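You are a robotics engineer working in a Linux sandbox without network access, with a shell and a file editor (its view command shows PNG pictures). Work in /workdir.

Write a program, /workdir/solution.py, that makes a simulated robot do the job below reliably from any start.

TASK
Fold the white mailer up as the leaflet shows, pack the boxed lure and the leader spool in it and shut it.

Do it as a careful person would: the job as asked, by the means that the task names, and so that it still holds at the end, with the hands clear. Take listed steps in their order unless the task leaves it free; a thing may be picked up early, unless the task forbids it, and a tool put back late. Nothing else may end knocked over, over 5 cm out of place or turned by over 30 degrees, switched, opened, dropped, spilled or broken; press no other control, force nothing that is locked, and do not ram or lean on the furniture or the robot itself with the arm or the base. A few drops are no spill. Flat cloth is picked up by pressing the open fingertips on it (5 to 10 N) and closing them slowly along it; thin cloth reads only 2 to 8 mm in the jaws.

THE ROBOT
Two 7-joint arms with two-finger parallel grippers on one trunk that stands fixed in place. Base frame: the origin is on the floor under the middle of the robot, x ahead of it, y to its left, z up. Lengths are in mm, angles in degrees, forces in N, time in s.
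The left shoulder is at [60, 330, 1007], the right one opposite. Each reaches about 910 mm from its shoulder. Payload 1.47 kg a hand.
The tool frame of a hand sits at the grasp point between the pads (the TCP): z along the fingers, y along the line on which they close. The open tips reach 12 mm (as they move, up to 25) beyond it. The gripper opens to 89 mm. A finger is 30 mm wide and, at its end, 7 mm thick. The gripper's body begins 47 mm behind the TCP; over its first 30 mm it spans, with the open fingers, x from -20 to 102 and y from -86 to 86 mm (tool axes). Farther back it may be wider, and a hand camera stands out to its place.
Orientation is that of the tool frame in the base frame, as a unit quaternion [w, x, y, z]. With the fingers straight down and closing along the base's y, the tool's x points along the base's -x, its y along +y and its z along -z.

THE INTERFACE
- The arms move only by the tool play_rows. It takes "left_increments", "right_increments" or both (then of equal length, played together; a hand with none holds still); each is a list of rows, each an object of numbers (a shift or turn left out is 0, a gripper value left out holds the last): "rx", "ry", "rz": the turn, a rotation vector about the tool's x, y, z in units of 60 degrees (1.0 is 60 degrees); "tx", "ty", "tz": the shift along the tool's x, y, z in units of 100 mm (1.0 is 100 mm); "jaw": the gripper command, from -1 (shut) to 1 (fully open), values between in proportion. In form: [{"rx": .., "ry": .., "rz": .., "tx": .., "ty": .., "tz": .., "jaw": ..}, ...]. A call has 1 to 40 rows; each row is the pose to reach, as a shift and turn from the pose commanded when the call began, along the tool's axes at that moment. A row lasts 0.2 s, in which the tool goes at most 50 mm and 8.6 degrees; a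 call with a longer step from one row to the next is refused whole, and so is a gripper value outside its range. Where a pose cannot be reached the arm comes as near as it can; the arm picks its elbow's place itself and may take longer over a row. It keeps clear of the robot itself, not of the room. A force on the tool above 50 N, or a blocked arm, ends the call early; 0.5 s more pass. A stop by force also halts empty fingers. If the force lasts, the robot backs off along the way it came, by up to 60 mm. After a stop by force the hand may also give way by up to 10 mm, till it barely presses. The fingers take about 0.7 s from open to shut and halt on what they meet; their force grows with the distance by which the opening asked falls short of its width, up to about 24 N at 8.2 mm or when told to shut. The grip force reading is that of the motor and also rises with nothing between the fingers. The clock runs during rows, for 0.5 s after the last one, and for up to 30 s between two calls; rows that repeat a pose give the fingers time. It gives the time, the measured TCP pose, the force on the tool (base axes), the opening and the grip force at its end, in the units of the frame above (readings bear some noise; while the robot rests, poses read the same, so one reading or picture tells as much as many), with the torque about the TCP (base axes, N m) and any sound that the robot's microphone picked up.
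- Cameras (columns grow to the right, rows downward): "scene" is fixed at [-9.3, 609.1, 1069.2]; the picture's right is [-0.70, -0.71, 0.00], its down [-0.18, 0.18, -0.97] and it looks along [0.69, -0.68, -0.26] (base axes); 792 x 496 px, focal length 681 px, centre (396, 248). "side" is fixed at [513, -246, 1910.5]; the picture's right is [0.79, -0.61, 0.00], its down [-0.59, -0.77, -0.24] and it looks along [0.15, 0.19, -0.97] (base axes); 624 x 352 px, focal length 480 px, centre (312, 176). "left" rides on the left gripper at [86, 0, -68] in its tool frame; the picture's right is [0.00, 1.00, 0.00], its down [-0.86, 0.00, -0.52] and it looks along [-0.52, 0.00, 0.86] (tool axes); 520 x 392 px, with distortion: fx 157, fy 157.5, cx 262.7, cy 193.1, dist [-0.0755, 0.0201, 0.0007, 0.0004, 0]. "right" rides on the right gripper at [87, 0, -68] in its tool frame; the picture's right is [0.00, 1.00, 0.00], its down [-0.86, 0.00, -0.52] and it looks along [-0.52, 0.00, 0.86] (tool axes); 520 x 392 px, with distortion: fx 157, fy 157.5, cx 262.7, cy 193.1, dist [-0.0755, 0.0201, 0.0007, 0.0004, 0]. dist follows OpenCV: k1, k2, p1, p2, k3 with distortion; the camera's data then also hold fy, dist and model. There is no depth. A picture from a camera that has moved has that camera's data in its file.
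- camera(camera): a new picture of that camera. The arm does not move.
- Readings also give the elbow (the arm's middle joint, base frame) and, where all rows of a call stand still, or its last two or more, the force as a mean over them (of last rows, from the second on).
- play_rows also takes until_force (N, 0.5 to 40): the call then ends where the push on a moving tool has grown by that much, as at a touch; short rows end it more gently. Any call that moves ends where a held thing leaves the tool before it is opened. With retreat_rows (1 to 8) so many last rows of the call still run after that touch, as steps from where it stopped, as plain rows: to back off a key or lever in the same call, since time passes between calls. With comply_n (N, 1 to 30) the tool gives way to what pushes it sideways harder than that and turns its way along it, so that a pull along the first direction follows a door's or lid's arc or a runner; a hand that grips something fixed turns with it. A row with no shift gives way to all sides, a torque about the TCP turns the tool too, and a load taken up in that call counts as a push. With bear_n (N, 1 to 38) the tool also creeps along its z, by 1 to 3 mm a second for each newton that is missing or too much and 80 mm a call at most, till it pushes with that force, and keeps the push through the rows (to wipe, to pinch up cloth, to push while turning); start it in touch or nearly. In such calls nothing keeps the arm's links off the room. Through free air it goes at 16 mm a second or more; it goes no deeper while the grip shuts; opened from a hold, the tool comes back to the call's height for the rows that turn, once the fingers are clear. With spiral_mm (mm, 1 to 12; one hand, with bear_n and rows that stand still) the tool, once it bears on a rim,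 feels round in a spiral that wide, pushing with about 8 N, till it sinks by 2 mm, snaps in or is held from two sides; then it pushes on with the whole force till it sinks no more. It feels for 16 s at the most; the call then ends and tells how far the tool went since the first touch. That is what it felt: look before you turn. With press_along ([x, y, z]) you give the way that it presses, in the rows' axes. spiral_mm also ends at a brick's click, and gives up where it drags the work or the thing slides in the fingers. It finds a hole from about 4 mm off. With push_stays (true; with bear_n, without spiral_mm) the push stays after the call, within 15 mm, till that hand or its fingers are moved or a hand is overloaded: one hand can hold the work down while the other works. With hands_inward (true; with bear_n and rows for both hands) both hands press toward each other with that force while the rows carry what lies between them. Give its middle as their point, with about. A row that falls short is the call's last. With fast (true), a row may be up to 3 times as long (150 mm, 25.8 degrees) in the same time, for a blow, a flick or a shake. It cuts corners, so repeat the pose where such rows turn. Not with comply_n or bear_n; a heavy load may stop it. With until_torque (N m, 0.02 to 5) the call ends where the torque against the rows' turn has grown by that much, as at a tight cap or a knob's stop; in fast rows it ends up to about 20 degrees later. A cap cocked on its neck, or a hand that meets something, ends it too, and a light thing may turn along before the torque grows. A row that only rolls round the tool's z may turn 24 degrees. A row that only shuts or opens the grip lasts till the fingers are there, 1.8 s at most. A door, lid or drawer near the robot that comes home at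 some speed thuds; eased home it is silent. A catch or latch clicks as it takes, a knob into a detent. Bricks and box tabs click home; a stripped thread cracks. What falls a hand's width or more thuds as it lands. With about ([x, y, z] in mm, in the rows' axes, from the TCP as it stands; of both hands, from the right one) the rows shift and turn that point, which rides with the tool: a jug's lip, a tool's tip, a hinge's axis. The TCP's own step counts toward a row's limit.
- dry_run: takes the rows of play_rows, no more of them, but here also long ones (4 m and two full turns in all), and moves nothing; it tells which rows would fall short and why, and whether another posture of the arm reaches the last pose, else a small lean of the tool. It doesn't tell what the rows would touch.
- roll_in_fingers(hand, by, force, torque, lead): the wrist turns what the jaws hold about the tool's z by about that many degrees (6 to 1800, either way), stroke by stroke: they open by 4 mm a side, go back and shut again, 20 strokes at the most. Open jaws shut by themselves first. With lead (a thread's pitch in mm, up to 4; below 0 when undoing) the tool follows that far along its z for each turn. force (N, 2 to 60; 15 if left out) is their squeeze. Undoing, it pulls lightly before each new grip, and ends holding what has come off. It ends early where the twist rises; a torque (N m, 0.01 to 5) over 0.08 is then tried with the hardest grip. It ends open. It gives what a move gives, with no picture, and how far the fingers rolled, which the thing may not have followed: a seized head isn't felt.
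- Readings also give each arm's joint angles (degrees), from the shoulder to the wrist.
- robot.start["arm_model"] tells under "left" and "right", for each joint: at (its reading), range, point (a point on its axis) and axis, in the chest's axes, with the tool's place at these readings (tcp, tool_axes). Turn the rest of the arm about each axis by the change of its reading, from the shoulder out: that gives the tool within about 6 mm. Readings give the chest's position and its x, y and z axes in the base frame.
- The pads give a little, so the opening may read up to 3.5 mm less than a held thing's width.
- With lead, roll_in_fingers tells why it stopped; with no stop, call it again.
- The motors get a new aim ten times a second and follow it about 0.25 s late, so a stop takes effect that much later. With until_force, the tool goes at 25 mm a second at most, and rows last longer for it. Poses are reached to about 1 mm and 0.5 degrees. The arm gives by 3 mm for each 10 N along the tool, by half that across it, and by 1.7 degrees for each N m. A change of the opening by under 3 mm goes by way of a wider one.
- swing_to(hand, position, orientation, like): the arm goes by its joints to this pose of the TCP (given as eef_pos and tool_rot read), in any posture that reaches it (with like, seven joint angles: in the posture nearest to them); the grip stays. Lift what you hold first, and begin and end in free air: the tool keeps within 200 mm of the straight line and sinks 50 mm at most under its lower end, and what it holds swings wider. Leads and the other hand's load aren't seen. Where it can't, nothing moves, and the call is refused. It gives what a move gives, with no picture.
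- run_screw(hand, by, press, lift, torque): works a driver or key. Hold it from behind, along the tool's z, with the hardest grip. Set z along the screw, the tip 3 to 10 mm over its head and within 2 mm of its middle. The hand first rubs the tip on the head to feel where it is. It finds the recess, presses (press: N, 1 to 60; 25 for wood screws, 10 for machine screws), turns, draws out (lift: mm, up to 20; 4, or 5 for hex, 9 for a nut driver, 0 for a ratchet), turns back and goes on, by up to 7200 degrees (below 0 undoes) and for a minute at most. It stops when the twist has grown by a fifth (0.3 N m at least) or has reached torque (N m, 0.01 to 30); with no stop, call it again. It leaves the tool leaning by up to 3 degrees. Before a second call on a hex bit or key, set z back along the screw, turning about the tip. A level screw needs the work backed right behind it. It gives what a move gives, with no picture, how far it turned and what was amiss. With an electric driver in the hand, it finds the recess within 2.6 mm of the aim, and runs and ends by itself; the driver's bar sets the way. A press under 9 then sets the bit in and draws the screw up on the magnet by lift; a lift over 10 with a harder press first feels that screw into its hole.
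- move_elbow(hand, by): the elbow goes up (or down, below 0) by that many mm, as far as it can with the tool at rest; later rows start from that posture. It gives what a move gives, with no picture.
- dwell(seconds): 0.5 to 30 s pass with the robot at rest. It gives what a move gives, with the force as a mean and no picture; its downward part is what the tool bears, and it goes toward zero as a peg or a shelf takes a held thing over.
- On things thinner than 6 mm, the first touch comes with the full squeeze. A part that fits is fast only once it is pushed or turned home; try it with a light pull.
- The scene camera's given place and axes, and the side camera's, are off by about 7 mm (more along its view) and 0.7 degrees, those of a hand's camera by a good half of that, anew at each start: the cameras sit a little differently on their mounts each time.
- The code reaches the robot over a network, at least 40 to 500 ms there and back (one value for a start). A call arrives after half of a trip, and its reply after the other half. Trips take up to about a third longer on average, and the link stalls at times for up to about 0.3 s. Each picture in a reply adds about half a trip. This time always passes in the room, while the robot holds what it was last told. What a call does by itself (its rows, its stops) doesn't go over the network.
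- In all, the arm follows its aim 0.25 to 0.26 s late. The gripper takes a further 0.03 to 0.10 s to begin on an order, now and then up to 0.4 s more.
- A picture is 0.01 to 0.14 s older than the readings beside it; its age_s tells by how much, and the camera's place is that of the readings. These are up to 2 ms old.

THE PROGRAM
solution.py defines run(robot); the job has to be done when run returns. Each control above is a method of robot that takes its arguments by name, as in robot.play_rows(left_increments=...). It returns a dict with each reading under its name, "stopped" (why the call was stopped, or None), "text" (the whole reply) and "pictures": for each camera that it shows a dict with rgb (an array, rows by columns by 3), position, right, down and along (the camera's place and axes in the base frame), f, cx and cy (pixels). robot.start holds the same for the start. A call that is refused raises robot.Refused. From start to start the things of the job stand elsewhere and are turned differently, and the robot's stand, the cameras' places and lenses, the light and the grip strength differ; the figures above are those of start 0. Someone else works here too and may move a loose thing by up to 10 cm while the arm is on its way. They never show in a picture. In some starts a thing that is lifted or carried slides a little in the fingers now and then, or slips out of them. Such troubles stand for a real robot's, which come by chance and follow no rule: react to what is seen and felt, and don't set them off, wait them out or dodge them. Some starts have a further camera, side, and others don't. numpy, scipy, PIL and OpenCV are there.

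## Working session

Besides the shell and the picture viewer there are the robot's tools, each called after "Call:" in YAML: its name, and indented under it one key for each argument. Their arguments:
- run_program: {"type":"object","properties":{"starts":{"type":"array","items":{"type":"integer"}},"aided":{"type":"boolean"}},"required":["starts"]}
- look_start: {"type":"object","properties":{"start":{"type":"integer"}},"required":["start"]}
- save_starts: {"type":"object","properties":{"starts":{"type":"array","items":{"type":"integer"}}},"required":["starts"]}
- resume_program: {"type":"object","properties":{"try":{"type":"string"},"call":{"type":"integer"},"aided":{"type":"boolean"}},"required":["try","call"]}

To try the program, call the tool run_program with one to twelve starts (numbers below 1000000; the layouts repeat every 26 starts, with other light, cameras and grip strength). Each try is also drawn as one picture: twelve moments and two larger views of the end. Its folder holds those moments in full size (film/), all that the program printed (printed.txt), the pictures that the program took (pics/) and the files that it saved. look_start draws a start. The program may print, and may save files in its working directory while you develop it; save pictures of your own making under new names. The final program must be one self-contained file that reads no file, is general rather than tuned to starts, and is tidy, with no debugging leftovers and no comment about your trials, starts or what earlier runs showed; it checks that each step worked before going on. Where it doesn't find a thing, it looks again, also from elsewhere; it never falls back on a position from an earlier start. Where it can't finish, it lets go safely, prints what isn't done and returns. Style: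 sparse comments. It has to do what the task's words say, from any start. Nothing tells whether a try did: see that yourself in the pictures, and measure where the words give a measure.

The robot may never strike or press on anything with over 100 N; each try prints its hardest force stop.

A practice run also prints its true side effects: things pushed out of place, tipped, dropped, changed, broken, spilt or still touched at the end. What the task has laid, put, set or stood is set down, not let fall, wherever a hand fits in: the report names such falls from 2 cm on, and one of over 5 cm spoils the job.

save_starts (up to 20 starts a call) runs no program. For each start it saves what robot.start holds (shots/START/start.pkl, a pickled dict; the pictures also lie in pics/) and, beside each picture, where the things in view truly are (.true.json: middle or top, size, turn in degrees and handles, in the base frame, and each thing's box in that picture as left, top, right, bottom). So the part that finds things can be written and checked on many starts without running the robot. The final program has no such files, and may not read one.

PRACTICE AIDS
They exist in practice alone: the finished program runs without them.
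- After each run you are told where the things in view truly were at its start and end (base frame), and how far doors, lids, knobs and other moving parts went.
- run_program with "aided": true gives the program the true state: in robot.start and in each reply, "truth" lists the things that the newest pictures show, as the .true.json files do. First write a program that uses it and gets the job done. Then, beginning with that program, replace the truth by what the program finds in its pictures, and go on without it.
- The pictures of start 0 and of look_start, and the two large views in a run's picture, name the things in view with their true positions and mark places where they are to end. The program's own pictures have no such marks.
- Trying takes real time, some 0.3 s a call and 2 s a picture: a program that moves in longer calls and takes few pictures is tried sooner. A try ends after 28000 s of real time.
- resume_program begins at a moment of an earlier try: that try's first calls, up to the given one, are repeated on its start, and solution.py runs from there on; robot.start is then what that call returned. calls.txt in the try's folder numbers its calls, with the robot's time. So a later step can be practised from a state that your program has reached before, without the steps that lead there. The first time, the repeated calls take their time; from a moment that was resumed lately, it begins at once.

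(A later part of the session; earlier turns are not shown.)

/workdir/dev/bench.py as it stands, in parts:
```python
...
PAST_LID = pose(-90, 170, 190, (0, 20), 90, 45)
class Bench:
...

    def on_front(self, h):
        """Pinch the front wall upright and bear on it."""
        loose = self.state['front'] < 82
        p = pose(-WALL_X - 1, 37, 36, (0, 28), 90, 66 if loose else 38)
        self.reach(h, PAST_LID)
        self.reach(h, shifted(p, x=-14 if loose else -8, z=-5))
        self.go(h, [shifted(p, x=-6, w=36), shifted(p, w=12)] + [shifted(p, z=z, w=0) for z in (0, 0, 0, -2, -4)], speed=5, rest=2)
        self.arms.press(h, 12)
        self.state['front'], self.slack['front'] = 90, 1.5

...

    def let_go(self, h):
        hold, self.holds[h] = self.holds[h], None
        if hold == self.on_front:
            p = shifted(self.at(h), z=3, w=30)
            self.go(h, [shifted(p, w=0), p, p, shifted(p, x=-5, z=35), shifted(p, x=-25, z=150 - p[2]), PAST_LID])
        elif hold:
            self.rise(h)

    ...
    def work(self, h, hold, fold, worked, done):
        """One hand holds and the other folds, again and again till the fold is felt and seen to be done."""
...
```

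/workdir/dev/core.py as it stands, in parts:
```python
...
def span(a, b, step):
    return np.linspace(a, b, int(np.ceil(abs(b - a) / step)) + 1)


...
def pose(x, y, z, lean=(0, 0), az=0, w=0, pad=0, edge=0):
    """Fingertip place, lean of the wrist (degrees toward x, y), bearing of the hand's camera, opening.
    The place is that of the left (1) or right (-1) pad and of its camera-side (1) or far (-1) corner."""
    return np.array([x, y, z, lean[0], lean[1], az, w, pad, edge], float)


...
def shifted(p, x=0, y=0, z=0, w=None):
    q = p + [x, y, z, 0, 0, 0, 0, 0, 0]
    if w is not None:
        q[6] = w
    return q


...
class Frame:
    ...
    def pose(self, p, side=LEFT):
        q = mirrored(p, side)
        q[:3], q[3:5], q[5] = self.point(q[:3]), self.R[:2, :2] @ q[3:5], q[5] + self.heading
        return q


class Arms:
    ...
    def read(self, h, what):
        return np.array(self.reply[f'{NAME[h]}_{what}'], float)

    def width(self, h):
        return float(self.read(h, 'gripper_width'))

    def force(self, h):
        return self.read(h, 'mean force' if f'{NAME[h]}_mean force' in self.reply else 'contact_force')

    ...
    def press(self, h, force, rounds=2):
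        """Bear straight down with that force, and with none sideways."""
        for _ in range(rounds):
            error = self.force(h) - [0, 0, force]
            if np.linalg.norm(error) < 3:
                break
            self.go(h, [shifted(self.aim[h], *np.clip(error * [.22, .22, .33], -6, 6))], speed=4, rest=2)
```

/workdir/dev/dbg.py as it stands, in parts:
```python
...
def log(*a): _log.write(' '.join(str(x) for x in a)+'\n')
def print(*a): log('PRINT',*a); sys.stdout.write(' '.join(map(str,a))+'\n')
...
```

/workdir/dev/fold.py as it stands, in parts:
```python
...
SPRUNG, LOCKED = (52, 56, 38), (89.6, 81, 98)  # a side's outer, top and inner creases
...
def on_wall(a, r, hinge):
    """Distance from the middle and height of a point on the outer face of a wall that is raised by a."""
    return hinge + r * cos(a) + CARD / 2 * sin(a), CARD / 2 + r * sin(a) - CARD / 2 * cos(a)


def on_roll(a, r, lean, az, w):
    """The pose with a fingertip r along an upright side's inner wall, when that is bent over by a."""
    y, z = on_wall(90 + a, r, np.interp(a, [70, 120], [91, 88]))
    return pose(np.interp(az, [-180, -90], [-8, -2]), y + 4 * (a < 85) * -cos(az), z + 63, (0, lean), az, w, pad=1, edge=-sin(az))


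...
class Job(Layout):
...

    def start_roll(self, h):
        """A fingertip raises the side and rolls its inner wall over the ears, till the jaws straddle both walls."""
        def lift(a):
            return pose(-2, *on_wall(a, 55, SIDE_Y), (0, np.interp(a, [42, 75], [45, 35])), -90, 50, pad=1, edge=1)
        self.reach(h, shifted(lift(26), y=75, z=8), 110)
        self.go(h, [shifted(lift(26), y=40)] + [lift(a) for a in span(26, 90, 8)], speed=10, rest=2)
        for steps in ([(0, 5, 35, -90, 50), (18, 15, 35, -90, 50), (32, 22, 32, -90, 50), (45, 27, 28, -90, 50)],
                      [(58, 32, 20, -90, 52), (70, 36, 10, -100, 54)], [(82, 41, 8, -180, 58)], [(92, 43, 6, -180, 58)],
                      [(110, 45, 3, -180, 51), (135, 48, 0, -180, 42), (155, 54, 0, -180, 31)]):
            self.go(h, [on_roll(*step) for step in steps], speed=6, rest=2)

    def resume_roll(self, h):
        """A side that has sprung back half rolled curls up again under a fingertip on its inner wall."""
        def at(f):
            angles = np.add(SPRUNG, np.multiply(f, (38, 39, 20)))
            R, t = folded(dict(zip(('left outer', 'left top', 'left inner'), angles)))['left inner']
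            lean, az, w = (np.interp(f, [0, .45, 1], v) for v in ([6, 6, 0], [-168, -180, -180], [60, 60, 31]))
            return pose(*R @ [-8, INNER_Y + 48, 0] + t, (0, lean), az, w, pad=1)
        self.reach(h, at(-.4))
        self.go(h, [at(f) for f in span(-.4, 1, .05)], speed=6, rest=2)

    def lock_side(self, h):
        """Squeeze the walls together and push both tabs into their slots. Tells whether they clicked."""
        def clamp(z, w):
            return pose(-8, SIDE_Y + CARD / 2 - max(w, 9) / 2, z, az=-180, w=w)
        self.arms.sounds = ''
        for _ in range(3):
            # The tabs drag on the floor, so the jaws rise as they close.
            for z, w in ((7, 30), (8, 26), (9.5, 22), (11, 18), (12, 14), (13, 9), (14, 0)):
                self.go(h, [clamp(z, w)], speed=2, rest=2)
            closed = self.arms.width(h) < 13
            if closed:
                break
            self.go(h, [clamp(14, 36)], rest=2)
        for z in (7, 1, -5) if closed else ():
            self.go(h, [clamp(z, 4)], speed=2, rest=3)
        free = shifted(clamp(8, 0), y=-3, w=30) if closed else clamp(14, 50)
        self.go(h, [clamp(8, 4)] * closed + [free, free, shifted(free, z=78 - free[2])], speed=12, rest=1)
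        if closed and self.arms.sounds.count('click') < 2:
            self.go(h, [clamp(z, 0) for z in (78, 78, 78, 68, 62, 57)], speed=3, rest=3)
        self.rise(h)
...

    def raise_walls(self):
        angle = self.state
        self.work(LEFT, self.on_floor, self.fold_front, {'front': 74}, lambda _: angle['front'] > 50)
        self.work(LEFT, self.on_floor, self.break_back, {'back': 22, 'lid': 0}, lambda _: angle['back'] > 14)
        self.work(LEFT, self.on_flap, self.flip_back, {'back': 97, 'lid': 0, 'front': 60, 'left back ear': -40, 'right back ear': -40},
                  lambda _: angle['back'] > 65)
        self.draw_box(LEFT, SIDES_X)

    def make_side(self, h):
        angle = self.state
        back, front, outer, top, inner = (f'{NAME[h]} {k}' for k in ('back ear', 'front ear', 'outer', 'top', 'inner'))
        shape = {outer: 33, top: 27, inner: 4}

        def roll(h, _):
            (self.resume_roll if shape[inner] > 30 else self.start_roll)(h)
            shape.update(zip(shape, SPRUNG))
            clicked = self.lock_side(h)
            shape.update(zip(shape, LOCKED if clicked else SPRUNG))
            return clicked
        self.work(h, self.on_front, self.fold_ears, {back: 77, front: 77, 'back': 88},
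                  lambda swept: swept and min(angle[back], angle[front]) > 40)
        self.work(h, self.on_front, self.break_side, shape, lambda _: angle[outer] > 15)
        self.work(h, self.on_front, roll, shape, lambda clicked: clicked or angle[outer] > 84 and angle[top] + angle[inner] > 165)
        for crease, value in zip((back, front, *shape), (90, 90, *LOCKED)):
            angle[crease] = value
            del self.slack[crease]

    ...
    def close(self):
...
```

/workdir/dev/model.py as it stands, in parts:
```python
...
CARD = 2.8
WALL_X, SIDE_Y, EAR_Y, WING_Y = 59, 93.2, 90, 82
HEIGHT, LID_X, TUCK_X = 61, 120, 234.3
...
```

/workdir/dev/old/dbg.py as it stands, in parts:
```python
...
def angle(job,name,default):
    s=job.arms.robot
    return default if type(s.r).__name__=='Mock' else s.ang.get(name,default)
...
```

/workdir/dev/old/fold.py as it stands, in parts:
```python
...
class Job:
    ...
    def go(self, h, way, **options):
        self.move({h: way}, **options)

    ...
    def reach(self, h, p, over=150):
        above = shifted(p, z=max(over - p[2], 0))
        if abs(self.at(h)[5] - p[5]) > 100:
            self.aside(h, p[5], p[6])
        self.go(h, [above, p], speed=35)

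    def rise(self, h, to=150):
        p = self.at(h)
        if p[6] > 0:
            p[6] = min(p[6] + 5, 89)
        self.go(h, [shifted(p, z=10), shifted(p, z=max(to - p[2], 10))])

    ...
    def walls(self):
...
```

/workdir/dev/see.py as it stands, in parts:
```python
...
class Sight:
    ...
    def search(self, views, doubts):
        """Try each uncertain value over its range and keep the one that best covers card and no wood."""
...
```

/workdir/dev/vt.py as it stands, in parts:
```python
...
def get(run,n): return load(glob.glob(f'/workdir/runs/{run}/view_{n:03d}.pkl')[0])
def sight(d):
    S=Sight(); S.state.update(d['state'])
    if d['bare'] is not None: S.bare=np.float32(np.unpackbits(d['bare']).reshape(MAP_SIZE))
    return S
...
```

```bash
cd /workdir; for s in 268 267 269 261 265 271; do echo == $s; grep -E "LOOK.*(ro|lo)=|^X (ABORT|out)|STOP.*force|PRINT" runs/063_start$s/log.txt | tail -9 | cut -c1-190; done; cat dev/mock.py | head -90
```

```text
== 268
X out w55 g0 fz-1 o90 t81 i98 c2
[190] LOOK r True 0.97 90 0.9s err [0.2 0.3 0. ] [590.1  11.3   0.1] ro=58/90 rt=56/81 ri=37/98 rbe=77/90 rfe=79/90
X out w0 g23 fz1 o90 t83 i96 c0
[211] LOOK r True 0.97 94 0.9s err [-0.1  1.5  0. ] [589.1  12.3  -0. ] ro=86/90 rt=52/83 ri=35/96 rbe=81/90 rfe=83/90
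X out w0 g23 fz-1 o90 t85 i94 c0
[235] LOOK r True 0.98 82 1.1s err [ 0.   0.6 -0.2] [589.2   9.5  -0.2] ro=58/90 rt=57/85 ri=39/94 rbe=81/90 rfe=83/90
X out w0 g22 fz-0 o90 t86 i93 c0
[256] LOOK r True 0.97 89 0.9s err [0.5 0.9 0. ] [589.1   9.9  -0.2] ro=58/90 rt=56/86 ri=38/93 rbe=83/90 rfe=84/90
PRINT Stopped: the right outer will not stay folded. Not done: fold the right side, fold the left side, pack the boxed lure, pack the leader spool, shut the lid.
== 267
X out w0 g22 fz-1 o90 t80 i99 c2
[159] LOOK r True 0.96 111 0.9s err [-0.7  1.4 -0.1] [590.8  11.   -0.3] ro=88/90 rt=81/80 ri=98/99 rbe=78/90
[188] LOOK l True 0.97 79 0.9s err [-1.3 -0.8  0. ] [590.7  10.    0.2] lo=39/37 lt=48/28 li=21/4 lfe=78/84
X ABORT free
X out w55 g0 fz-1 o89 t53 i42 c0
[206] LOOK l True 0.92 52 0.8s err [-3.4 -6.1  1.4] [588.    6.1   0.9] lo=61/89 lt=47/53 li=33/42 lbe=77/83 lfe=78/88
X out w35 g0 fz-1 o90 t80 i99 c2
[226] LOOK l True 0.98 85 0.8s err [-1.7 -2.3 -0. ] [588.3   6.3  -0.1] lo=89/90 lt=81/80 li=98/99 lbe=81/90 lfe=83/90
PRINT The mailer is folded, packed and shut.
== 269
PRINT backing off: stopped in row 3 (left hand): the force on the tool passed its limit at 52 N (the readings are from after the stop); the commanded pose is now the measured one
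[209] LOOK l True 0.96 109 1.6s err [-1.1  0.3 -0.2] [591.8   8.   -0.7] lo=53/51 lt=52/28 li=36/63 lbe=77/88 lfe=78/86
  [219] STOP stopped in row 29 (left hand): the force on the tool passed its limit at 54 N (the readings are from after the
PRINT backing off: stopped in row 29 (left hand): the force on the tool passed its limit at 54 N (the readings are from after the stop); the commanded pose is now the measured one
[231] LOOK l True 0.96 127 0.9s err [-0.5  1.6 -0.2] [594.    5.9  -1.7] lo=54/51 lt=52/28 li=34/63 lbe=76/88 lfe=77/87
  [240] STOP stopped in row 30 (left hand): the force on the tool passed its limit at 54 N (the readings are from after the
PRINT backing off: stopped in row 30 (left hand): the force on the tool passed its limit at 54 N (the readings are from after the stop); the commanded pose is now the measured one
[252] LOOK l True 0.96 127 0.9s err [-0.2  0.2  0. ] [597.8   1.2  -2.6] lo=53/51 lt=53/28 li=36/63 lbe=74/88 lfe=75/87
PRINT Stopped: the left outer will not stay folded. Not done: fold the left side, pack the boxed lure, pack the leader spool, shut the lid.
== 261
[113] LOOK r True 0.95 95 0.9s err [ 0.1  1.9 -0. ] [593.5  13.5  -0.2] ro=33/33 rt=27/29 ri=4/4 lbe=-44/-40
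X out w35 g0 fz-1 o90 t80 i99 c2
[138] LOOK r True 0.94 89 0.9s err [-0.2  1.6 -0.1] [592.8  14.3  -0.1] ro=89/90 rt=81/80 ri=98/99 lbe=-44/-39 rbe=77/90 rfe=85/90
[167] LOOK l True 0.98 97 0.9s err [-0.5 -1.1  0.1] [594.   13.2   0.5] lo=36/38 lt=27/29 li=4/3
X ABORT free
X out w60 g11 fz-9 o50 t26 i94 c0
[185] LOOK l False 0.83 27 1.8s err [-1.3  2.2 -0. ] [594.   13.2   0.5] lo=52/16 lt=56/42 li=38/38
[187] LOOK l False 0.82 25 1.9s err [-0.8  4.3 -0. ] [594.   13.2   0.5] lo=52/16 lt=56/42 li=38/38
PRINT Stopped: the mailer cannot be made out. Not done: fold the left side, pack the boxed lure, pack the leader spool, shut the lid.
== 265
PRINT backing off: test
[249] LOOK l True 0.97 134 0.9s err [-0.5  0.1 -0.1] [587.9  10.   -0.2] lo=51/50 lt=58/53 li=39/49 lbe=77/82 lfe=82/87
X out w54 g0 fz-0 o53 t34 i63 c0
[289] LOOK l True 0.97 108 0.9s err [-1.3  0.8 -0.6] [585.9  10.1  -0.8] lo=51/53 lt=56/34 li=39/62 lbe=77/88 lfe=82/86
X out w55 g0 fz0 o52 t34 i64 c0
[323] LOOK l True 0.96 114 0.9s err [-1.8  0.6 -0.6] [584.2  10.   -0.7] lo=51/52 lt=55/34 li=40/64 lbe=77/88 lfe=82/87
X out w55 g0 fz-0 o51 t34 i64 c0
[357] LOOK l True 0.96 113 0.9s err [-1.5  1.5 -0.5] [583.9  10.6  -0.7] lo=51/51 lt=57/34 li=40/64 lbe=77/88 lfe=81/87
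PRINT Stopped: the left outer will not stay folded. Not done: fold the left side, pack the boxed lure, pack the leader spool, shut the lid.
== 271
PRINT backing off: stopped in row 4 (left hand): the force on the tool passed its limit at 53 N (the readings are from after the stop); the commanded pose is now the measured one
[235] LOOK l True 0.97 128 0.9s err [-0.6 -0.2 -0.3] [589.5  10.2  -0.9] lo=51/51 lt=52/30 li=36/63 lbe=77/88
  [245] STOP stopped in row 29 (left hand): the force on the tool passed its limit at 54 N (the readings are from after the
PRINT backing off: stopped in row 29 (left hand): the force on the tool passed its limit at 54 N (the readings are from after the stop); the commanded pose is now the measured one
[257] LOOK l True 0.97 125 0.8s err [-0.1  0.3 -0.2] [592.3   6.7  -2. ] lo=53/51 lt=55/30 li=37/63 lbe=77/88
  [267] STOP stopped in row 30 (left hand): the force on the tool passed its limit at 52 N (the readings are from after the
PRINT backing off: stopped in row 30 (left hand): the force on the tool passed its limit at 52 N (the readings are from after the stop); the commanded pose is now the measured one
[279] LOOK l True 0.98 122 0.9s err [-1.3  0.4 -0.4] [594.5   2.3  -3.4] lo=53/51 lt=56/30 li=37/63 lbe=74/88
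PRINT Stopped: the left outer will not stay folded. Not done: fold the left side, pack the boxed lure, pack the leader spool, shut the lid.
import sys, pickle, numpy as np, cv2, os
from scipy.spatial.transform import Rotation as Rot
from scipy.spatial import cKDTree
from kin import Kin
os.chdir('/tmp'); G={}; exec(open('/workdir/solution.py').read(),G)
PANELS,folded,tip_offset=G['PANELS'],G['folded'],G['tip_offset']
def boxes(w):
    t=tip_offset(w,0,0)[2]; B=[]
    for s in (1,-1):
        y=lambda a,b:sorted((s*a,s*b))
        B+=[('tip',(-15,15),y(w/2,w/2+6.5),(t-42,t)),('tip',(-8,8),y(w/2+6.5,w/2+12.5),(t-45,t-11))]
        k=51+35*min(1,w/89)**.8; 
        for f in (0,.33,.66,1):
            yy=(w/2+16)*(1-f)+k*f; zz=(t-45)*(1-f)-42*f
            B.append(('link',(-14,14),y(max(0,yy-22),yy),(zz-8,zz+4)))
    B+=[('body',(-20,28),(-51,51),(-150,-47)),('cam',(75,105),(-21,21),(-98,-62)),('cam',(28,75),(-8,8),(-125,-95)),('back',(-55,-20),(-30,30),(-118,-82)),('wrist',(-37,37),(-37,37),(-260,-150))]
    return B
_c={}
def cloud(w):
    w=round(w/3)*3
    if w not in _c:
        P=[];L=[]
        for n,*r in boxes(w):
            st=4 if n in('tip','link') else 7
            g=np.stack(np.meshgrid(*[np.linspace(a,b,max(2,int((b-a)/st)+1)) for a,b in r],indexing='ij'),-1)
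            m=np.ones(g.shape[:3],bool); m[1:-1,1:-1,1:-1]=False; p=g[m]
            if n=='wrist': p[:,:2]*=37/np.maximum(np.hypot(p[:,0],p[:,1]),37)[:,None]
            P.append(p); L+=[n]*len(p)
        _c[w]=np.vstack(P),np.array(L)
    return _c[w]
def polydist(q,poly):
    a=np.array(poly,float); b=np.roll(a,-1,0); d=b-a; r=q[:,None]-a
    f=np.clip((r*d).sum(-1)/(d*d).sum(-1),0,1); D=np.linalg.norm(r-f[...,None]*d,axis=-1).min(1)
    c=((a[:,1]>q[:,None,1])!=(b[:,1]>q[:,None,1]))&(q[:,None,0]<a[:,0]+(q[:,None,1]-a[:,1])*d[:,0]/np.where(d[:,1]==0,1e-9,d[:,1]))
    return np.where(c.sum(1)%2==1,0,D)
class Mock:
    mock=True; Refused=Exception
    def __init__(s,n,box):
        s.start=pickle.load(open(f'/workdir/shots/{n}/start.pkl','rb')); s.box=G['Frame'](*box); s.state={}
        s.K={h:Kin(s.start,h) for h in('left','right')}; s.P={}; s.w={}; s.J={}
        for h in s.K:
            s.P[h]=np.array(s.start[h+'_eef_pos']),Rot.from_quat(np.roll(s.start[h+'_tool_rot'],-1)).as_matrix(); s.w[h]=89; s.J[h]=s.K[h].fk(s.K[h].q)[2]
        s.active=set(); s.grip={}; s.bad={}; s.rows=0; s.shots=[]
    def flag(s,k,v): s.bad[k]=min(s.bad.get(k,1e9),v)
    def check(s,moved):
        J=G['JOB']; s.box=J.box; s.state={k:(None if k in s.active else J.state[k]) for k in PANELS}
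        T=folded({k:v for k,v in s.state.items() if v is not None}); C={}
        for h in s.K:
            p,R=s.P[h]; c,L=cloud(s.w[h]); X=c@R.T+p; J=s.J[h]
            C[h]=X,np.vstack([np.linspace(J[a],J[b],12) for a,b in((3,4),(4,6))]+[np.linspace(J[6],p-R[:,2]*150,5)])
            X=s.box.local(X)
            if X[L=='tip',2].min()<-1.5: s.flag(f'{h[0]}.tip-table',X[L=='tip',2].min())
            for n in('link','body','cam','back','wrist'):
                z=X[L==n,2].min()
                if z<12: s.flag(f'{h[0]}.{n}-table',z)
            for k,(par,_,_,poly) in PANELS.items():
                if s.state.get(k,0) is None: continue
                Rk,tk=T[k]; q=(X-tk)@Rk; m=np.abs(q[:,2]-1.4)<12
                if not m.any(): continue
                d=np.hypot(polydist(q[m,:2],poly),q[m,2]-1.4)-1.4
                for n in set(L[m]):
                    v=d[L[m]==n].min()
                    if v<(6 if n!='tip' else 3) and not(n=='tip' and abs(Rk[2,2])>.999): s.flag(f'{h[0]}.{n}-{G["SH"].get(k,k)}',v)
        (a,la),(b,lb)=C['left'],C['right']; tb=cKDTree(b[::2])
        d=min(tb.query(a[::2],distance_upper_bound=40)[0].min(),tb.query(la)[0].min()-48,cKDTree(lb).query(a[::3])[0].min()-48,cKDTree(lb).query(la)[0].min()-96)
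        if d<30: s.flag('HANDS',d)
    def reply(s):
        r=dict(stopped=None,text='')
        for h in s.K:
            r.update({h+'_eef_pos':s.P[h][0],h+'_tool_rot':np.roll(Rot.from_matrix(s.P[h][1]).as_quat(),1),h+'_gripper_width':(s.grip.get(h,3) if s.w[h]<1 and s.rows>0 else s.w[h]),h+'_contact_force':np.array([0,0,8.]),h+'_joint angles':np.degrees(s.K[h].q)})
        return r
    def play_rows(s,left_increments=None,right_increments=None,**kw):
        I={h:r for h,r in(('left',left_increments),('right',right_increments)) if r}; P0=dict(s.P)
        for i in range(len(next(iter(I.values())))):
            s.rows+=1
            for h,rows in I.items():
                r=rows[i]; p0,R0=P0[h]; p=p0+R0@np.array([r['tx'],r['ty'],r['tz']])*100; R=R0@Rot.from_rotvec(np.array([r['rx'],r['ry'],r['rz']])*60,degrees=True).as_matrix()
                assert np.linalg.norm(p-s.P[h][0])<50 and np.degrees(Rot.from_matrix(R@s.P[h][1].T).magnitude())<8.6,'step'
                s.P[h]=p,R; s.w[h]=(r['jaw']+1)*44.5; K=s.K[h]; K.q,ep,er,s.J[h]=K.ik6(p,R)
                if ep>1 or er>1: s.flag(h[0]+'.SHORT',-max(ep,er))
                m=np.degrees(np.minimum(K.q-K.lim[:,0],K.lim[:,1]-K.q))
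                for j in np.where(m<12)[0]: s.flag(f'{h[0]}.j{j+1}',m[j])
                if abs(np.degrees(K.q[5]))<12: s.flag(h[0]+'.sing',abs(np.degrees(K.q[5])))
                if np.degrees(K.q[3])<50: s.flag(h[0]+'.stretch',np.degrees(K.q[3]))
            s.check(I)
        s.note(G['_where']().replace('f:1<','').replace('call','')+' '+stack())
        r=s.reply()
        if kw.get('until_force') and any(n in stack() for n in('feel_table','drag')): r['stopped']='touch'
        return r
    def camera(s,camera): return dict(pictures={camera:{}},text='')
```

```bash
cd /workdir; python3 - <<'E'
import glob,re
for tag in ('fold_ear:','break_side','start_roll|roll_side','fold_wing','break_tuck'):
    out=[]
    for f in sorted(glob.glob('runs/06[23]_*/log.txt')):
        L=open(f).read().split('\n'); prev=False
        for l in L:
            cur=bool(re.search(tag,l))
            if cur and not prev:
                m=re.findall(r'([lr])\[\s*(\S+)\s+(\S+)\s+(\S+)\s*\]w(\d+)',l)
                z=[float(x[3]) for x in m if x[4]=='3']
                if z: out.append(z[0])
            if l.startswith('['): prev=cur
    print(tag,sorted(round(x) for x in out))
E
```

```text
fold_ear: [8, 8, 9, 9, 9, 9, 9, 9, 9, 10, 10, 10, 10, 10, 11, 11, 11, 11, 11, 12]
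break_side [4, 7, 8, 8, 8, 8, 8, 8, 8, 8, 8, 8, 9, 9, 9, 9, 9, 9, 9, 9, 9, 9, 9, 9, 9, 9, 9, 9, 9, 9, 9, 10, 10, 10, 10, 10, 10, 10, 10, 11]
start_roll|roll_side [4, 4, 5, 5, 5, 6, 6, 6, 6, 6, 6, 7, 7, 7, 7, 7, 7, 7, 7, 7, 7, 7, 7, 7, 7, 8, 8, 8, 8, 8, 8, 8, 8, 8, 8, 8, 8, 9, 9, 9]
fold_wing [8, 8, 10, 11, 12]
break_tuck [0, 2, 2]
```

```bash
cd /workdir/dev; sed -n 90,200p mock.py; cat mk
```

```text
    def camera(s,camera): return dict(pictures={camera:{}},text='')
    def dwell(s,seconds): return s.reply()
    def swing_to(s,hand,position,orientation,like):
        K=s.K[hand]; R=Rot.from_quat(np.roll(orientation,-1)).as_matrix(); s.P[hand]=np.array(position),R
        K.q,ep,er,s.J[hand]=K.ik6(np.array(position),R,np.radians(like)); s.rows+=15; assert ep<1; return s.reply()
    def note(s,tag):
        if not s.bad and not any(tag.startswith(t) for t in sys.argv[2:]): return
        tag=stack(); print(f'{tag}:',' '.join(f'{k}={v:.0f}' for k,v in s.bad.items())); s.bad={}
        if any(tag.startswith(t) for t in sys.argv[2:]): s.shots.append(np.hstack([s.draw(*v,tag) for v in((200,25),(270,5))]))
    def draw(s,az,el,tag):
        V=Rot.from_euler('zy',[-az,el],degrees=True).as_matrix(); im=np.full((330,420,3),255,np.uint8); Fs=[]
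        T=folded({k:v or 0 for k,v in s.state.items()})
        for k,(_,_,_,poly) in PANELS.items(): Fs.append((np.c_[poly,[1.4]*len(poly)]@T[k][0].T+T[k][1],(170,215,235)))
        for h in s.K:
            p,R=s.P[h]
            for n,*r in boxes(s.w[h]):
                g=s.box.local(np.stack(np.meshgrid(*r,indexing='ij'),-1).reshape(8,3)@R.T+p)
                for f in((0,1,3,2),(4,5,7,6),(0,1,5,4),(2,3,7,6),(0,2,6,4),(1,3,7,5)): Fs.append((g[list(f)],(200,160,160) if h=='left' else(160,200,160)))
        for X,c in sorted(Fs,key=lambda f:(f[0]@V[0]).mean()):
            q=np.int32(np.c_[210+X@V[1]*.8,270-X@V[2]*.8]); cv2.fillPoly(im,[q],c); cv2.polylines(im,[q],True,(60,60,60))
        cv2.putText(im,tag,(5,15),0,.5,(0,0,200)); return im

def stack():
    f=sys._getframe(1); o=[]
    while f:
        n=f.f_code.co_name
        if f.f_code.co_filename=='<string>' and n not in('move','go','play','_play','run','<lambda>','work','_w','call','f','<module>'): o.append(f"{n}:{f.f_lineno-f.f_code.co_firstlineno}")
        f=f.f_back
    return '<'.join(o[:3])
import json,glob
n=int(sys.argv[1]); T={}
for f in glob.glob(f'/workdir/shots/{n}/pics/*.true.json'):
    t=json.load(open(f)); t=t.get('things',t) if isinstance(t,dict) else t
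    for x in t: T[x['name']]=x
W=T['white mailer']; blank=[*W['centre'][:2],G['wrap'](W['yaw']+90)]; items={k:G['Frame'](*T[k]['centre'][:2],740,T[k]['yaw']*(k[0]=='b')) for k in('boxed lure','leader spool')}
m=Mock(n,(600,0,740,0)); Sight,Job=G['Sight'],G['Job']
G['View']=lambda h,r,s:type('V',(),dict(name=G['NAME'][h],at=np.zeros(3)))
def fb(s,views): s.state.update(zip(G['PLACE'],blank)); return True
def mt(s,views):
    g=G['grid'](0); s.bare=np.float32((g[...,0]>438)&(abs(g[...,1])<560)&~((g[...,0]>870)&(abs(g[...,1])<250))&~((g[...,0]>720)&(g[...,1]>480))); s.edge=428
Sight.find_blank=fb; Sight.map_table=mt; Sight.refine=lambda *a:999; Sight.track=lambda *a:True
Sight.find_item=lambda s,v,item,packed=False: G['Frame'](*G['JOB'].box.point([-13+46*(item.name in pushed),0,0]),90) if packed else items[item.name]
pushed=set()
def around(name,before=None,after=None):
    f0=getattr(Job,name)
    def _w(s,*a):
        if before: before(s,*a)
        r=f0(s,*a)
        if after: after(s,*a)
        return r
    setattr(Job,name,_w)
def slid(s,shift,turn):
    p=s.box.point(G['PIVOT'])+shift/1.6; h=blank[2]+turn/1.8; blank[:]=[*(p-G['turn_z'](h)@G['PIVOT'])[:2],G['wrap'](h)]; print('   slid',np.round(blank))
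around('slide',after=slid)
def dragged(s,h,item,to): print('   drag',item.name,items[item.name].origin,to); items[item.name]=s.places[item.name]=G['Frame'](*to,items[item.name].heading)
around('drag',after=dragged)
around('feel_table',after=lambda s,h:s.state.update(z=740.))
around('push_back',after=lambda s,h:pushed.add('boxed lure'))
around('pick',before=lambda s,item:m.grip.update(left=item.width,right=item.width))
around('close',before=lambda s:m.grip.clear())
around('fold_wing',before=lambda s,h,a:m.grip.update({G['NAME'][h]:9}),after=lambda s,h,a:m.grip.clear())
LID=['back','lid','tuck','left wing','right wing','left back ear','right back ear']
for name,act in dict(fold_front=['front','left front ear','right front ear'],break_back=LID,flip_back=LID,fold_ears=['@ front ear','@ back ear'],break_side=['@ outer','@ top','@ inner'],start_roll=['@ outer','@ top','@ inner','@ front ear','@ back ear'],lock_side=['@ outer','@ top','@ inner','@ front ear','@ back ear'],break_tuck=['tuck','lid'],fold_wing=['@ wing'],shut=LID[1:5]).items():
    around(name,before=lambda s,h,*a,act=act:m.active.update(k.replace('@',G['NAME'][h]) for k in act),after=lambda s,h,*a:m.active.clear())
_ls=Job.lock_side
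Job.lock_side=lambda s,h:_ls(s,h) or True
if os.environ.get('ROLL'):
    def rs(s,h,a):
        s.state.update({G['NAME'][h]+' outer':50}); m.active.update(G['NAME'][h]+k for k in(' outer',' top',' inner')); s.resume_roll(h)
    Job.start_roll=lambda s,h:rs(s,h,0)
if os.environ.get('ONLY'): G['Job'].raise_walls=lambda s:sys.exit()
G['run'](m); print('rows',m.rows,'calls',G['JOB'].arms.robot.n)
if m.shots: cv2.imwrite('/workdir/pics/mock.png',np.vstack(m.shots))
#!/bin/bash
cd /workdir/dev
if [ $# = 0 ]; then cat core.py model.py see.py bench.py ready.py fold.py | grep -v '# DBG' > ../solution.py
else cat core.py model.py see.py bench.py ready.py fold.py "$@" > ../solution.py; fi
```

```bash
cd /workdir/dev; cp fold.py fold_063.py; python3 - <<'E'
s=open('fold.py').read()
a=s.index("    def start_roll"); b=s.index("    def raise_walls")
s=s[:a]+'''    def start_roll(self, h):
        """A fingertip raises the side and bends its inner wall over the ears, till the jaws straddle both walls."""
        def lift(a):
            return pose(-2, *on_wall(a, 55, SIDE_Y), (0, np.interp(a, [42, 75], [45, 35])), -90, 50, pad=1, edge=1)
        self.reach(h, shifted(lift(26), y=75, z=8), 110)
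        self.go(h, [shifted(lift(26), y=40)] + [lift(a) for a in span(26, 90, 8)], speed=10, rest=2)
        for steps in ([(0, 5, 35, -90, 50), (18, 15, 35, -90, 50), (32, 22, 32, -90, 50), (45, 27, 28, -90, 50)],
                      [(58, 32, 20, -90, 52), (70, 36, 10, -100, 54)], [(82, 41, 8, -180, 58)], [(92, 43, 6, -180, 58)]):
            self.go(h, [on_roll(*step) for step in steps], speed=6, rest=2)

    def resume_roll(self, h):
        """One finger raises a side that has sprung back half rolled; the other then passes over its inner wall."""
        def lift(a, w=89):
            lean, az, gap = (np.interp(a, [55, 90], v) for v in ([4, 14], [-180, -168], [0, 2.5]))
            y, z = on_wall(a, HEIGHT, SIDE_Y)
            return pose(-8, y + gap, z - 7, (0, lean), az, w, pad=-1)
        self.reach(h, shifted(lift(48), y=12))
        self.go(h, [lift(a) for a in span(48, 90, 6)], speed=6, rest=2)
        self.go(h, [lift(90, w) for w in span(89, 54, 7)], rest=2)

    def lock_side(self, h):
        """Roll the inner wall down, squeeze it to the outer one and push its tabs home. Tells whether the jaws closed."""
        def clamp(z, w):
            return pose(-8, SIDE_Y + CARD / 2 - max(w, 9) / 2, z, az=-180, w=w)
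        down = [on_roll(110, 45, 3, -180, 51), on_roll(135, 48, 0, -180, 42), on_roll(155, 54, 0, -180, 31)]
        self.go(h, down, speed=6, rest=2)
        for _ in range(3):
            # The tabs drag on the floor, so the jaws rise as they close.
            for z, w in ((7, 30), (8, 26), (9.5, 22), (11, 18), (12, 14), (13, 9), (14, 0)):
                self.go(h, [clamp(z, w)], speed=2, rest=2)
            if self.arms.width(h) < 13:
                break
            self.go(h, [clamp(14, 36)], rest=2)
        else:
            self.go(h, down[1::-1] + [on_roll(80, 45, 8, -180, 75), shifted(on_roll(60, 45, 4, -180, 89), z=15)], speed=8)
            self.rise(h)
            return False
        for z in (7, 1, -5):
            self.go(h, [clamp(z, 4)], speed=2, rest=3)
        free = shifted(clamp(8, 0), y=-3, w=30)
        self.go(h, [clamp(8, 4), free, free, shifted(free, z=70)], speed=12, rest=1)
        if not self.clicked:
            self.go(h, [clamp(z, 0) for z in (78, 78, 78, 68, 62, 57)], speed=3, rest=3)
        self.rise(h)
        return True

    @property
    def clicked(self):
        return self.arms.sounds.count('click') >= 2

'''+s[b:]
a=s.index("        def roll(h, _):"); b=s.index("        for crease, value in zip((back")
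s=s[:a]+'''        def roll(h, _):
            (self.resume_roll if shape[inner] > 30 else self.start_roll)(h)
            shape.update(zip(shape, SPRUNG))
            closed = self.lock_side(h)
            shape.update(zip(shape, LOCKED if self.clicked else SPRUNG))
            return closed
        self.work(h, self.on_front, self.fold_ears, {back: 77, front: 77, 'back': 88},
                  lambda swept: swept and min(angle[back], angle[front]) > 40)
        self.work(h, self.on_front, self.break_side, shape, lambda _: angle[outer] > 15)
        self.arms.sounds = ''
        self.work(h, self.on_front, roll, shape, lambda _: self.clicked)
'''+s[b:]
open('fold.py','w').write(s)
E
grep -h "heard" ../runs/06[23]_*/log.txt | sed 's/.*heard//' | sort | uniq -c; grep -h -B1 -A1 "heard" ../runs/063_start26[457]/log.txt | cut -c1-150 | head -40
```

```text
     35  click, click
X 4 w9 g17 fz14 o90 t73 i107 c0
  [191] heard click, click
[191] _go:1<lock_side l[ 1.4 -0.1  6.5]w3 r[-8.9 -5.9 19.6]w10 rt=80 ri=100
--
X 4 w9 g18 fz10 o90 t77 i103 c0
  [245] heard click, click
[245] _go:1<lock_side l[-6.9  3.5 19.1]w9 r[1.5 1.4 4.5]w3 li=100 lt=80
--
[188] _go:1<lock_side l[0.5 1.8 4.8]w3 r[ 0.3  0.6 -0.6]w30 ri=102 M[590, 10, 741, 0, 0]
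  [189] heard click, click
[189] _go:1<lock_side l[0.6 0.1 4.6]w3 r[-4.2 -1.1 11.8]w0 ro=90 rt=81 ri=98
--
[153] _go:1<lock_side l[0.  1.2 5.6]w2 r[-0.1 -0.2 -0.3]w30 ri=102
  [154] heard click, click
[154] _go:1<lock_side l[0.3 0.7 5.8]w2 r[-2.5 -0.3  6.5]w0 rt=80 ri=99
--
X 4 w10 g14 fz12 o90 t77 i104 c0
  [220] heard click, click
[220] _go:1<lock_side l[-6.6  6.2 17.4]w10 r[ 1.5 -3.2  0.1]w3 lt=80 li=100
```

```bash
cd /workdir; for s in 265 267 271; do echo == $s; grep -A26 "^X == . right 1\|^X == 11 right 1" runs/063_start$s/log.txt | grep -v "^X" | cut -c1-150; done; echo; grep -c "w0 .*rt=8\|w0 .*lt=8" runs/062_*/log.txt; grep -h -A1 heard runs/062_*/log.txt | grep "^\[" | cut -c1-140
```

```text
== 265
[178] _go:1<lock_side l[-0.5  0.3  6.1]w3 r[-0.2 -0.5  0.5]w31 ro=89 rt=91 ri=69
[179] _go:1<lock_side l[0.2 1.  5.6]w3 r[-0.5 -0.2 -0.5]w27 ri=71 M[592, 10, 744, 0, 1]
[180] _go:1<lock_side l[-0.1  1.6  6. ]w3 r[-0.3 -0.8 -4. ]w24 rt=84 ri=82 F=91
[181] _go:1<lock_side l[0.6 1.3 5.8]w3 r[-0.2 -1.2 -3.2]w19 rt=76 ri=94
[182] _go:1<lock_side l[-0.2  1.   6.2]w3 r[-0.4 -0.6 -3.9]w16 rt=72 ri=102
[183] _go:1<lock_side l[-0.3  2.   6.6]w3 r[ 0.4 -1.  -4.1]w10 rt=70 ri=110
[184] _go:1<lock_side l[-0.2  0.8  6.6]w3 r[ 0.3 -0.6 -5.8]w9
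[185] _go:1<lock_side l[1.1 0.3 4.7]w3 r[-1.7 -2.4  1.2]w9
[186] _go:1<lock_side l[1.2 0.7 4.3]w3 r[-3.8 -3.8  8.2]w9 F=89 M[592, 11, 741, 0, 0]
[187] _go:1<lock_side l[1.9 0.9 4.3]w3 r[-7.2 -6.  15.6]w9 rt=76 ri=104
[188] _go:1<lock_side l[0.5 1.8 4.8]w3 r[ 0.3  0.6 -0.6]w30 ri=102 M[590, 10, 741, 0, 0]
  [189] heard click, click
[189] _go:1<lock_side l[0.6 0.1 4.6]w3 r[-4.2 -1.1 11.8]w0 ro=90 rt=81 ri=98
[190] _go:1<rise l[0.1 1.2 5.2]w3 r[ 0.6  0.  -0.6]w0
== 267
[143] _go:1<lock_side l[0.1 1.2 6.6]w3 r[ 0.3 -1.   2.7]w31
[144] _go:1<lock_side l[-0.5  1.3  6.7]w3 r[ 1.  -0.6  0.3]w28 ri=62
[145] _go:1<lock_side l[-0.5  1.4  6.9]w2 r[ 0.7 -0.1 -2.1]w26 rt=93 ri=69
[146] _go:1<lock_side l[-0.5  0.5  6.9]w2 r[ 0.1 -0.1 -3.6]w22 rt=82 ri=85
[147] _go:1<lock_side l[-0.9  1.7  6.9]w2 r[ 0.7 -1.2 -3.8]w18 rt=76 ri=95
[148] _go:1<lock_side l[-0.4  1.3  7.1]w2 r[ 0.5 -1.5 -3.5]w11 rt=70 ri=108
[149] _go:1<lock_side l[-0.4  1.3  6.5]w2 r[ 0.7 -2.1 -4.5]w9 ri=110
[150] _go:1<lock_side l[0.3 0.6 6.2]w2 r[-2.  -3.5  3.9]w9 M[592, 11, 742, 0, 1]
[151] _go:1<lock_side l[0.8 1.3 5.7]w2 r[-4.9 -5.1 12.4]w9
[152] _go:1<lock_side l[0.9 1.2 5.2]w2 r[-8.7 -6.7 20.4]w9 rt=76 ri=104
[153] _go:1<lock_side l[0.  1.2 5.6]w2 r[-0.1 -0.2 -0.3]w30 ri=102
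  [154] heard click, click
[154] _go:1<lock_side l[0.3 0.7 5.8]w2 r[-2.5 -0.3  6.5]w0 rt=80 ri=99
[155] _go:1<rise l[-0.3  0.9  6.2]w2 r[-0.1  0.6 -1.1]w0
== 271
[142] _go:1<lock_side l[-0.9  1.3  5.2]w3 r[ 0.5 -2.5  0.2]w31 rt=91 ri=69
[143] _go:1<lock_side l[-0.9  1.9  5.5]w3 r[ 0.2 -2.6 -1.7]w28 ri=72
[144] _go:1<lock_side l[-1.1  2.7  5.9]w3 r[ 0.3 -2.4 -2.5]w24 rt=85 ri=81 M[590, 12, 743, 0, 1]
[145] _go:1<lock_side l[-1.3  3.   6.9]w3 r[ 0.2 -1.9 -3.3]w21 rt=78 ri=91
[146] _go:1<lock_side l[-1.1  3.5  7.7]w3 r[ 0.8 -2.7 -3. ]w16 rt=72 ri=102
[147] _go:1<lock_side l[-1.5  3.2  7.3]w3 r[ 0.8 -3.4 -2.4]w11 rt=69 ri=109
[148] _go:1<lock_side l[-1.3  3.5  7. ]w3 r[ 0.5 -2.3 -4.2]w9
[149] _go:1<lock_side l[0.3 2.4 4.7]w3 r[-0.2 -3.4 -0.1]w10 rt=72
[150] _go:1<lock_side l[0.5 2.5 4. ]w3 r[-3.7 -5.8  8.5]w10 M[590, 13, 741, 0, 0]
[151] _go:1<lock_side l[0.8 2.4 3.9]w3 r[-7.4 -7.9 17.8]w10 rt=77 ri=104
[152] _go:1<lock_side l[0.1 1.7 4.3]w3 r[ 1.4 -0.1 -0.1]w30 ri=102
  [153] heard click, click
[153] _go:1<lock_side l[1.  1.1 3.1]w3 r[-6.3 -2.4 15.3]w0 rt=84 ri=95
[154] _go:1<rise l[0.3 1.7 3.8]w3 r[-0.3  0.  -0.1]w0

runs/062_start260/log.txt:0
runs/062_start261/log.txt:0
runs/062_start262/log.txt:0
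runs/062_start263/log.txt:0
runs/062_start264/log.txt:0
runs/062_start265/log.txt:0
runs/062_start266/log.txt:0
runs/062_start267/log.txt:0
runs/062_start268/log.txt:0
runs/062_start269/log.txt:1
runs/062_start270/log.txt:0
runs/062_start271/log.txt:0
[145] _roll:21<_roll2 l[0.9 0.8 5.3]w3 r[-9.4 -5.7 24.4]w9 ri=100 rt=80
[192] _roll:21<_roll2 l[-7.6  4.3 21. ]w9 r[0.9 0.6 5.4]w3 li=100 lt=80
[126] _roll:21<_roll2 l[ 1.  -1.5  4.9]w3 r[-5.6 -1.4 16.8]w10 rt=81 ri=100
[172] _roll:21<_roll2 l[-7.   2.  19.7]w10 r[1.4 1.7 4.3]w3 li=100 lt=80
[172] _roll:21<_roll2 l[1.3 1.  3. ]w3 r[-6.6 -4.4 20.5]w9 ri=100 rt=80
[219] _roll:21<_roll2 l[-5.3  3.7 19. ]w9 r[ 0.7 -0.6  5.5]w3 li=100 lt=80
[191] _roll:21<_roll2 l[0.6 1.8 4. ]w3 r[-4.  -6.2 19.1]w10 ri=99 rt=81
[240] _roll:21<_roll2 l[-4.6  4.3 18.9]w10 r[ 0.5 -0.8  6. ]w3 li=99 lt=81
[158] _roll:21<_roll2 l[0.6 1.1 5.3]w2 r[-5.1 -4.7 18.6]w10
[205] _roll:21<_roll2 l[-6.6  1.1 19. ]w10 r[1.1 1.5 5.4]w3 li=100 lt=80
[173] _roll:21<_roll2 l[0.8 0.8 5.1]w3 r[-3.9 -2.9 15.8]w9 rt=80 ri=100
[221] _roll:21<_roll2 l[-3.4  1.3 15.8]w9 r[1.4 1.4 4.5]w3
[126] _roll:21<_roll2 l[1.4 1.6 5.6]w3 r[-8.  -7.  24.5]w10 ri=100 rt=80
[174] _roll:21<_roll2 l[-8.4  6.7 25.1]w10 r[ 1.2 -1.3  5.8]w3 lt=80 li=100
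[150] _roll:21<_roll2 l[ 0.8 -1.4  3.2]w3 r[-5.3 -0.6 18.6]w9 rt=80 ri=100
[198] _roll:21<_roll2 l[-4.  -0.5 17.7]w9 r[1.2 1.5 5.9]w3 lt=82 li=99
[190] _roll:13<_roll2 l[-0.5  0.3  5.3]w3 r[ 0.7 -1.3 -0.1]w9
[241] _roll:13<_roll2 l[0.4 1.5 2.2]w10 r[-0.5 -0.7  6.7]w3 li=100 lt=80
[133] _roll:21<_roll2 l[ 2.  -0.4  7.7]w3 r[-10.9  -6.1  24.7]w10 rt=80 ri=100
[188] _roll:26<_roll2 l[-6.5  1.  12. ]w0 r[ 0.7 -0.4  6.9]w3 li=98 lt=81
[155] _roll:21<_roll2 l[1.  0.6 7.3]w3 r[-6.5 -5.  20.9]w9 ri=99 rt=82
[208] _roll:21<_roll2 l[-5.2  3.  21.6]w10 r[1.6 0.8 5.4]w3 li=99 lt=81
[148] _roll:21<_roll2 l[1.1 0.4 5.5]w3 r[-9.8 -7.4 23.2]w9 rt=80 ri=100
[201] _roll:21<_roll2 l[-7.9  4.6 21.6]w10 r[1.  0.1 5.5]w3 li=100 lt=80
```

```bash
cd /workdir/dev; python3 - <<'E'
s=open('fold.py').read()
s=s.replace(''' and push its tabs home. Tells whether the jaws closed."""''',''' and push its tabs home."""''')
s=s.replace('''            self.rise(h)
            return False
        for z in (7, 1, -5):
            self.go(h, [clamp(z, 4)], speed=2, rest=3)
''','''            return self.rise(h)
        for z in (7, 1, -5, -9, -13):
            self.go(h, [clamp(z, 4)], speed=2, rest=3)
            if self.clicked or self.arms.force(h)[2] > 26:
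                break
''')
s=s.replace('''        self.rise(h)
        return True

    @property
    def clicked''','''        self.rise(h)

    @property
    def clicked''')
s=s.replace('''            closed = self.lock_side(h)
            shape.update(zip(shape, LOCKED if self.clicked else SPRUNG))
            return closed
''','''            self.lock_side(h)
            shape.update(zip(shape, LOCKED if self.clicked else SPRUNG))
''')
open('fold.py','w').write(s)
s=open('bench.py').read()
old=s[s.index("    def on_front"):s.index("    def let_go")]
new='''    @property
    def front_load(self):
        """Bearing on the front wall would tip the box while that wall juts over the table's edge."""
        return 12 if self.state['x'] - WALL_X > self.sight.edge + 3 else 0

    def on_front(self, h):
        """Pinch the front wall upright and bear on it."""
        loose, load = self.state['front'] < 82, self.front_load
        p = pose(-WALL_X - 1, 37, 36, (0, 28), 90, 66 if loose else 38)
        self.reach(h, PAST_LID)
        self.reach(h, shifted(p, x=-14 if loose else -8, z=-5))
        self.go(h, [shifted(p, x=-6, w=36), shifted(p, w=12)] + [shifted(p, z=-k * load / 6, w=0) for k in (0, 0, 0, 1, 2)],
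                speed=5, rest=2)
        self.arms.press(h, load)
        self.state['front'], self.slack['front'] = 90, 1.5

    def pinching(self, h):
        return 1.5 < self.arms.width(h) < 6

    def holding(self, h):
        down = self.arms.force(h)[2]
        return self.pinching(h) and down > self.front_load - 9 if self.holds[h] == self.on_front else down > 7

'''
s=s.replace(old,new)
open('bench.py','w').write(s)
E
grep -n "def roll" -A8 fold.py
python3 - <<'E'
import json,glob
out=[]
for n in range(26):
    T={}
    for f in glob.glob(f'/workdir/shots/{n}/pics/*.true.json'):
        t=json.load(open(f)); t=t.get('things',t) if isinstance(t,dict) else t
        for x in t: T[x['name']]=x
    out.append(tuple(int(v) for v in T['white mailer']['centre'][:2]) if T else None)
print(out)
E
```

```text
169:        def roll(h, _):
170-            (self.resume_roll if shape[inner] > 30 else self.start_roll)(h)
171-            shape.update(zip(shape, SPRUNG))
172-            self.lock_side(h)
173-            shape.update(zip(shape, LOCKED if self.clicked else SPRUNG))
174-        self.work(h, self.on_front, self.fold_ears, {back: 77, front: 77, 'back': 88},
175-                  lambda swept: swept and min(angle[back], angle[front]) > 40)
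176-        self.work(h, self.on_front, self.break_side, shape, lambda _: angle[outer] > 15)
177-        self.arms.sounds = ''
[(568, 0), (579, -59), (683, -10), (685, 36), (571, 122), (631, 31), (580, 48), (570, 0), (631, -164), (535, -35), (557, 112), (568, -96), (570, 113), (567, 23), (561, -161), (608, 117), (580, -58), (583, -17), (569, -6), (569, 102), (611, -12), (614, 71), (579, 60), (572, 48), (595, 76), (579, 94)]
```

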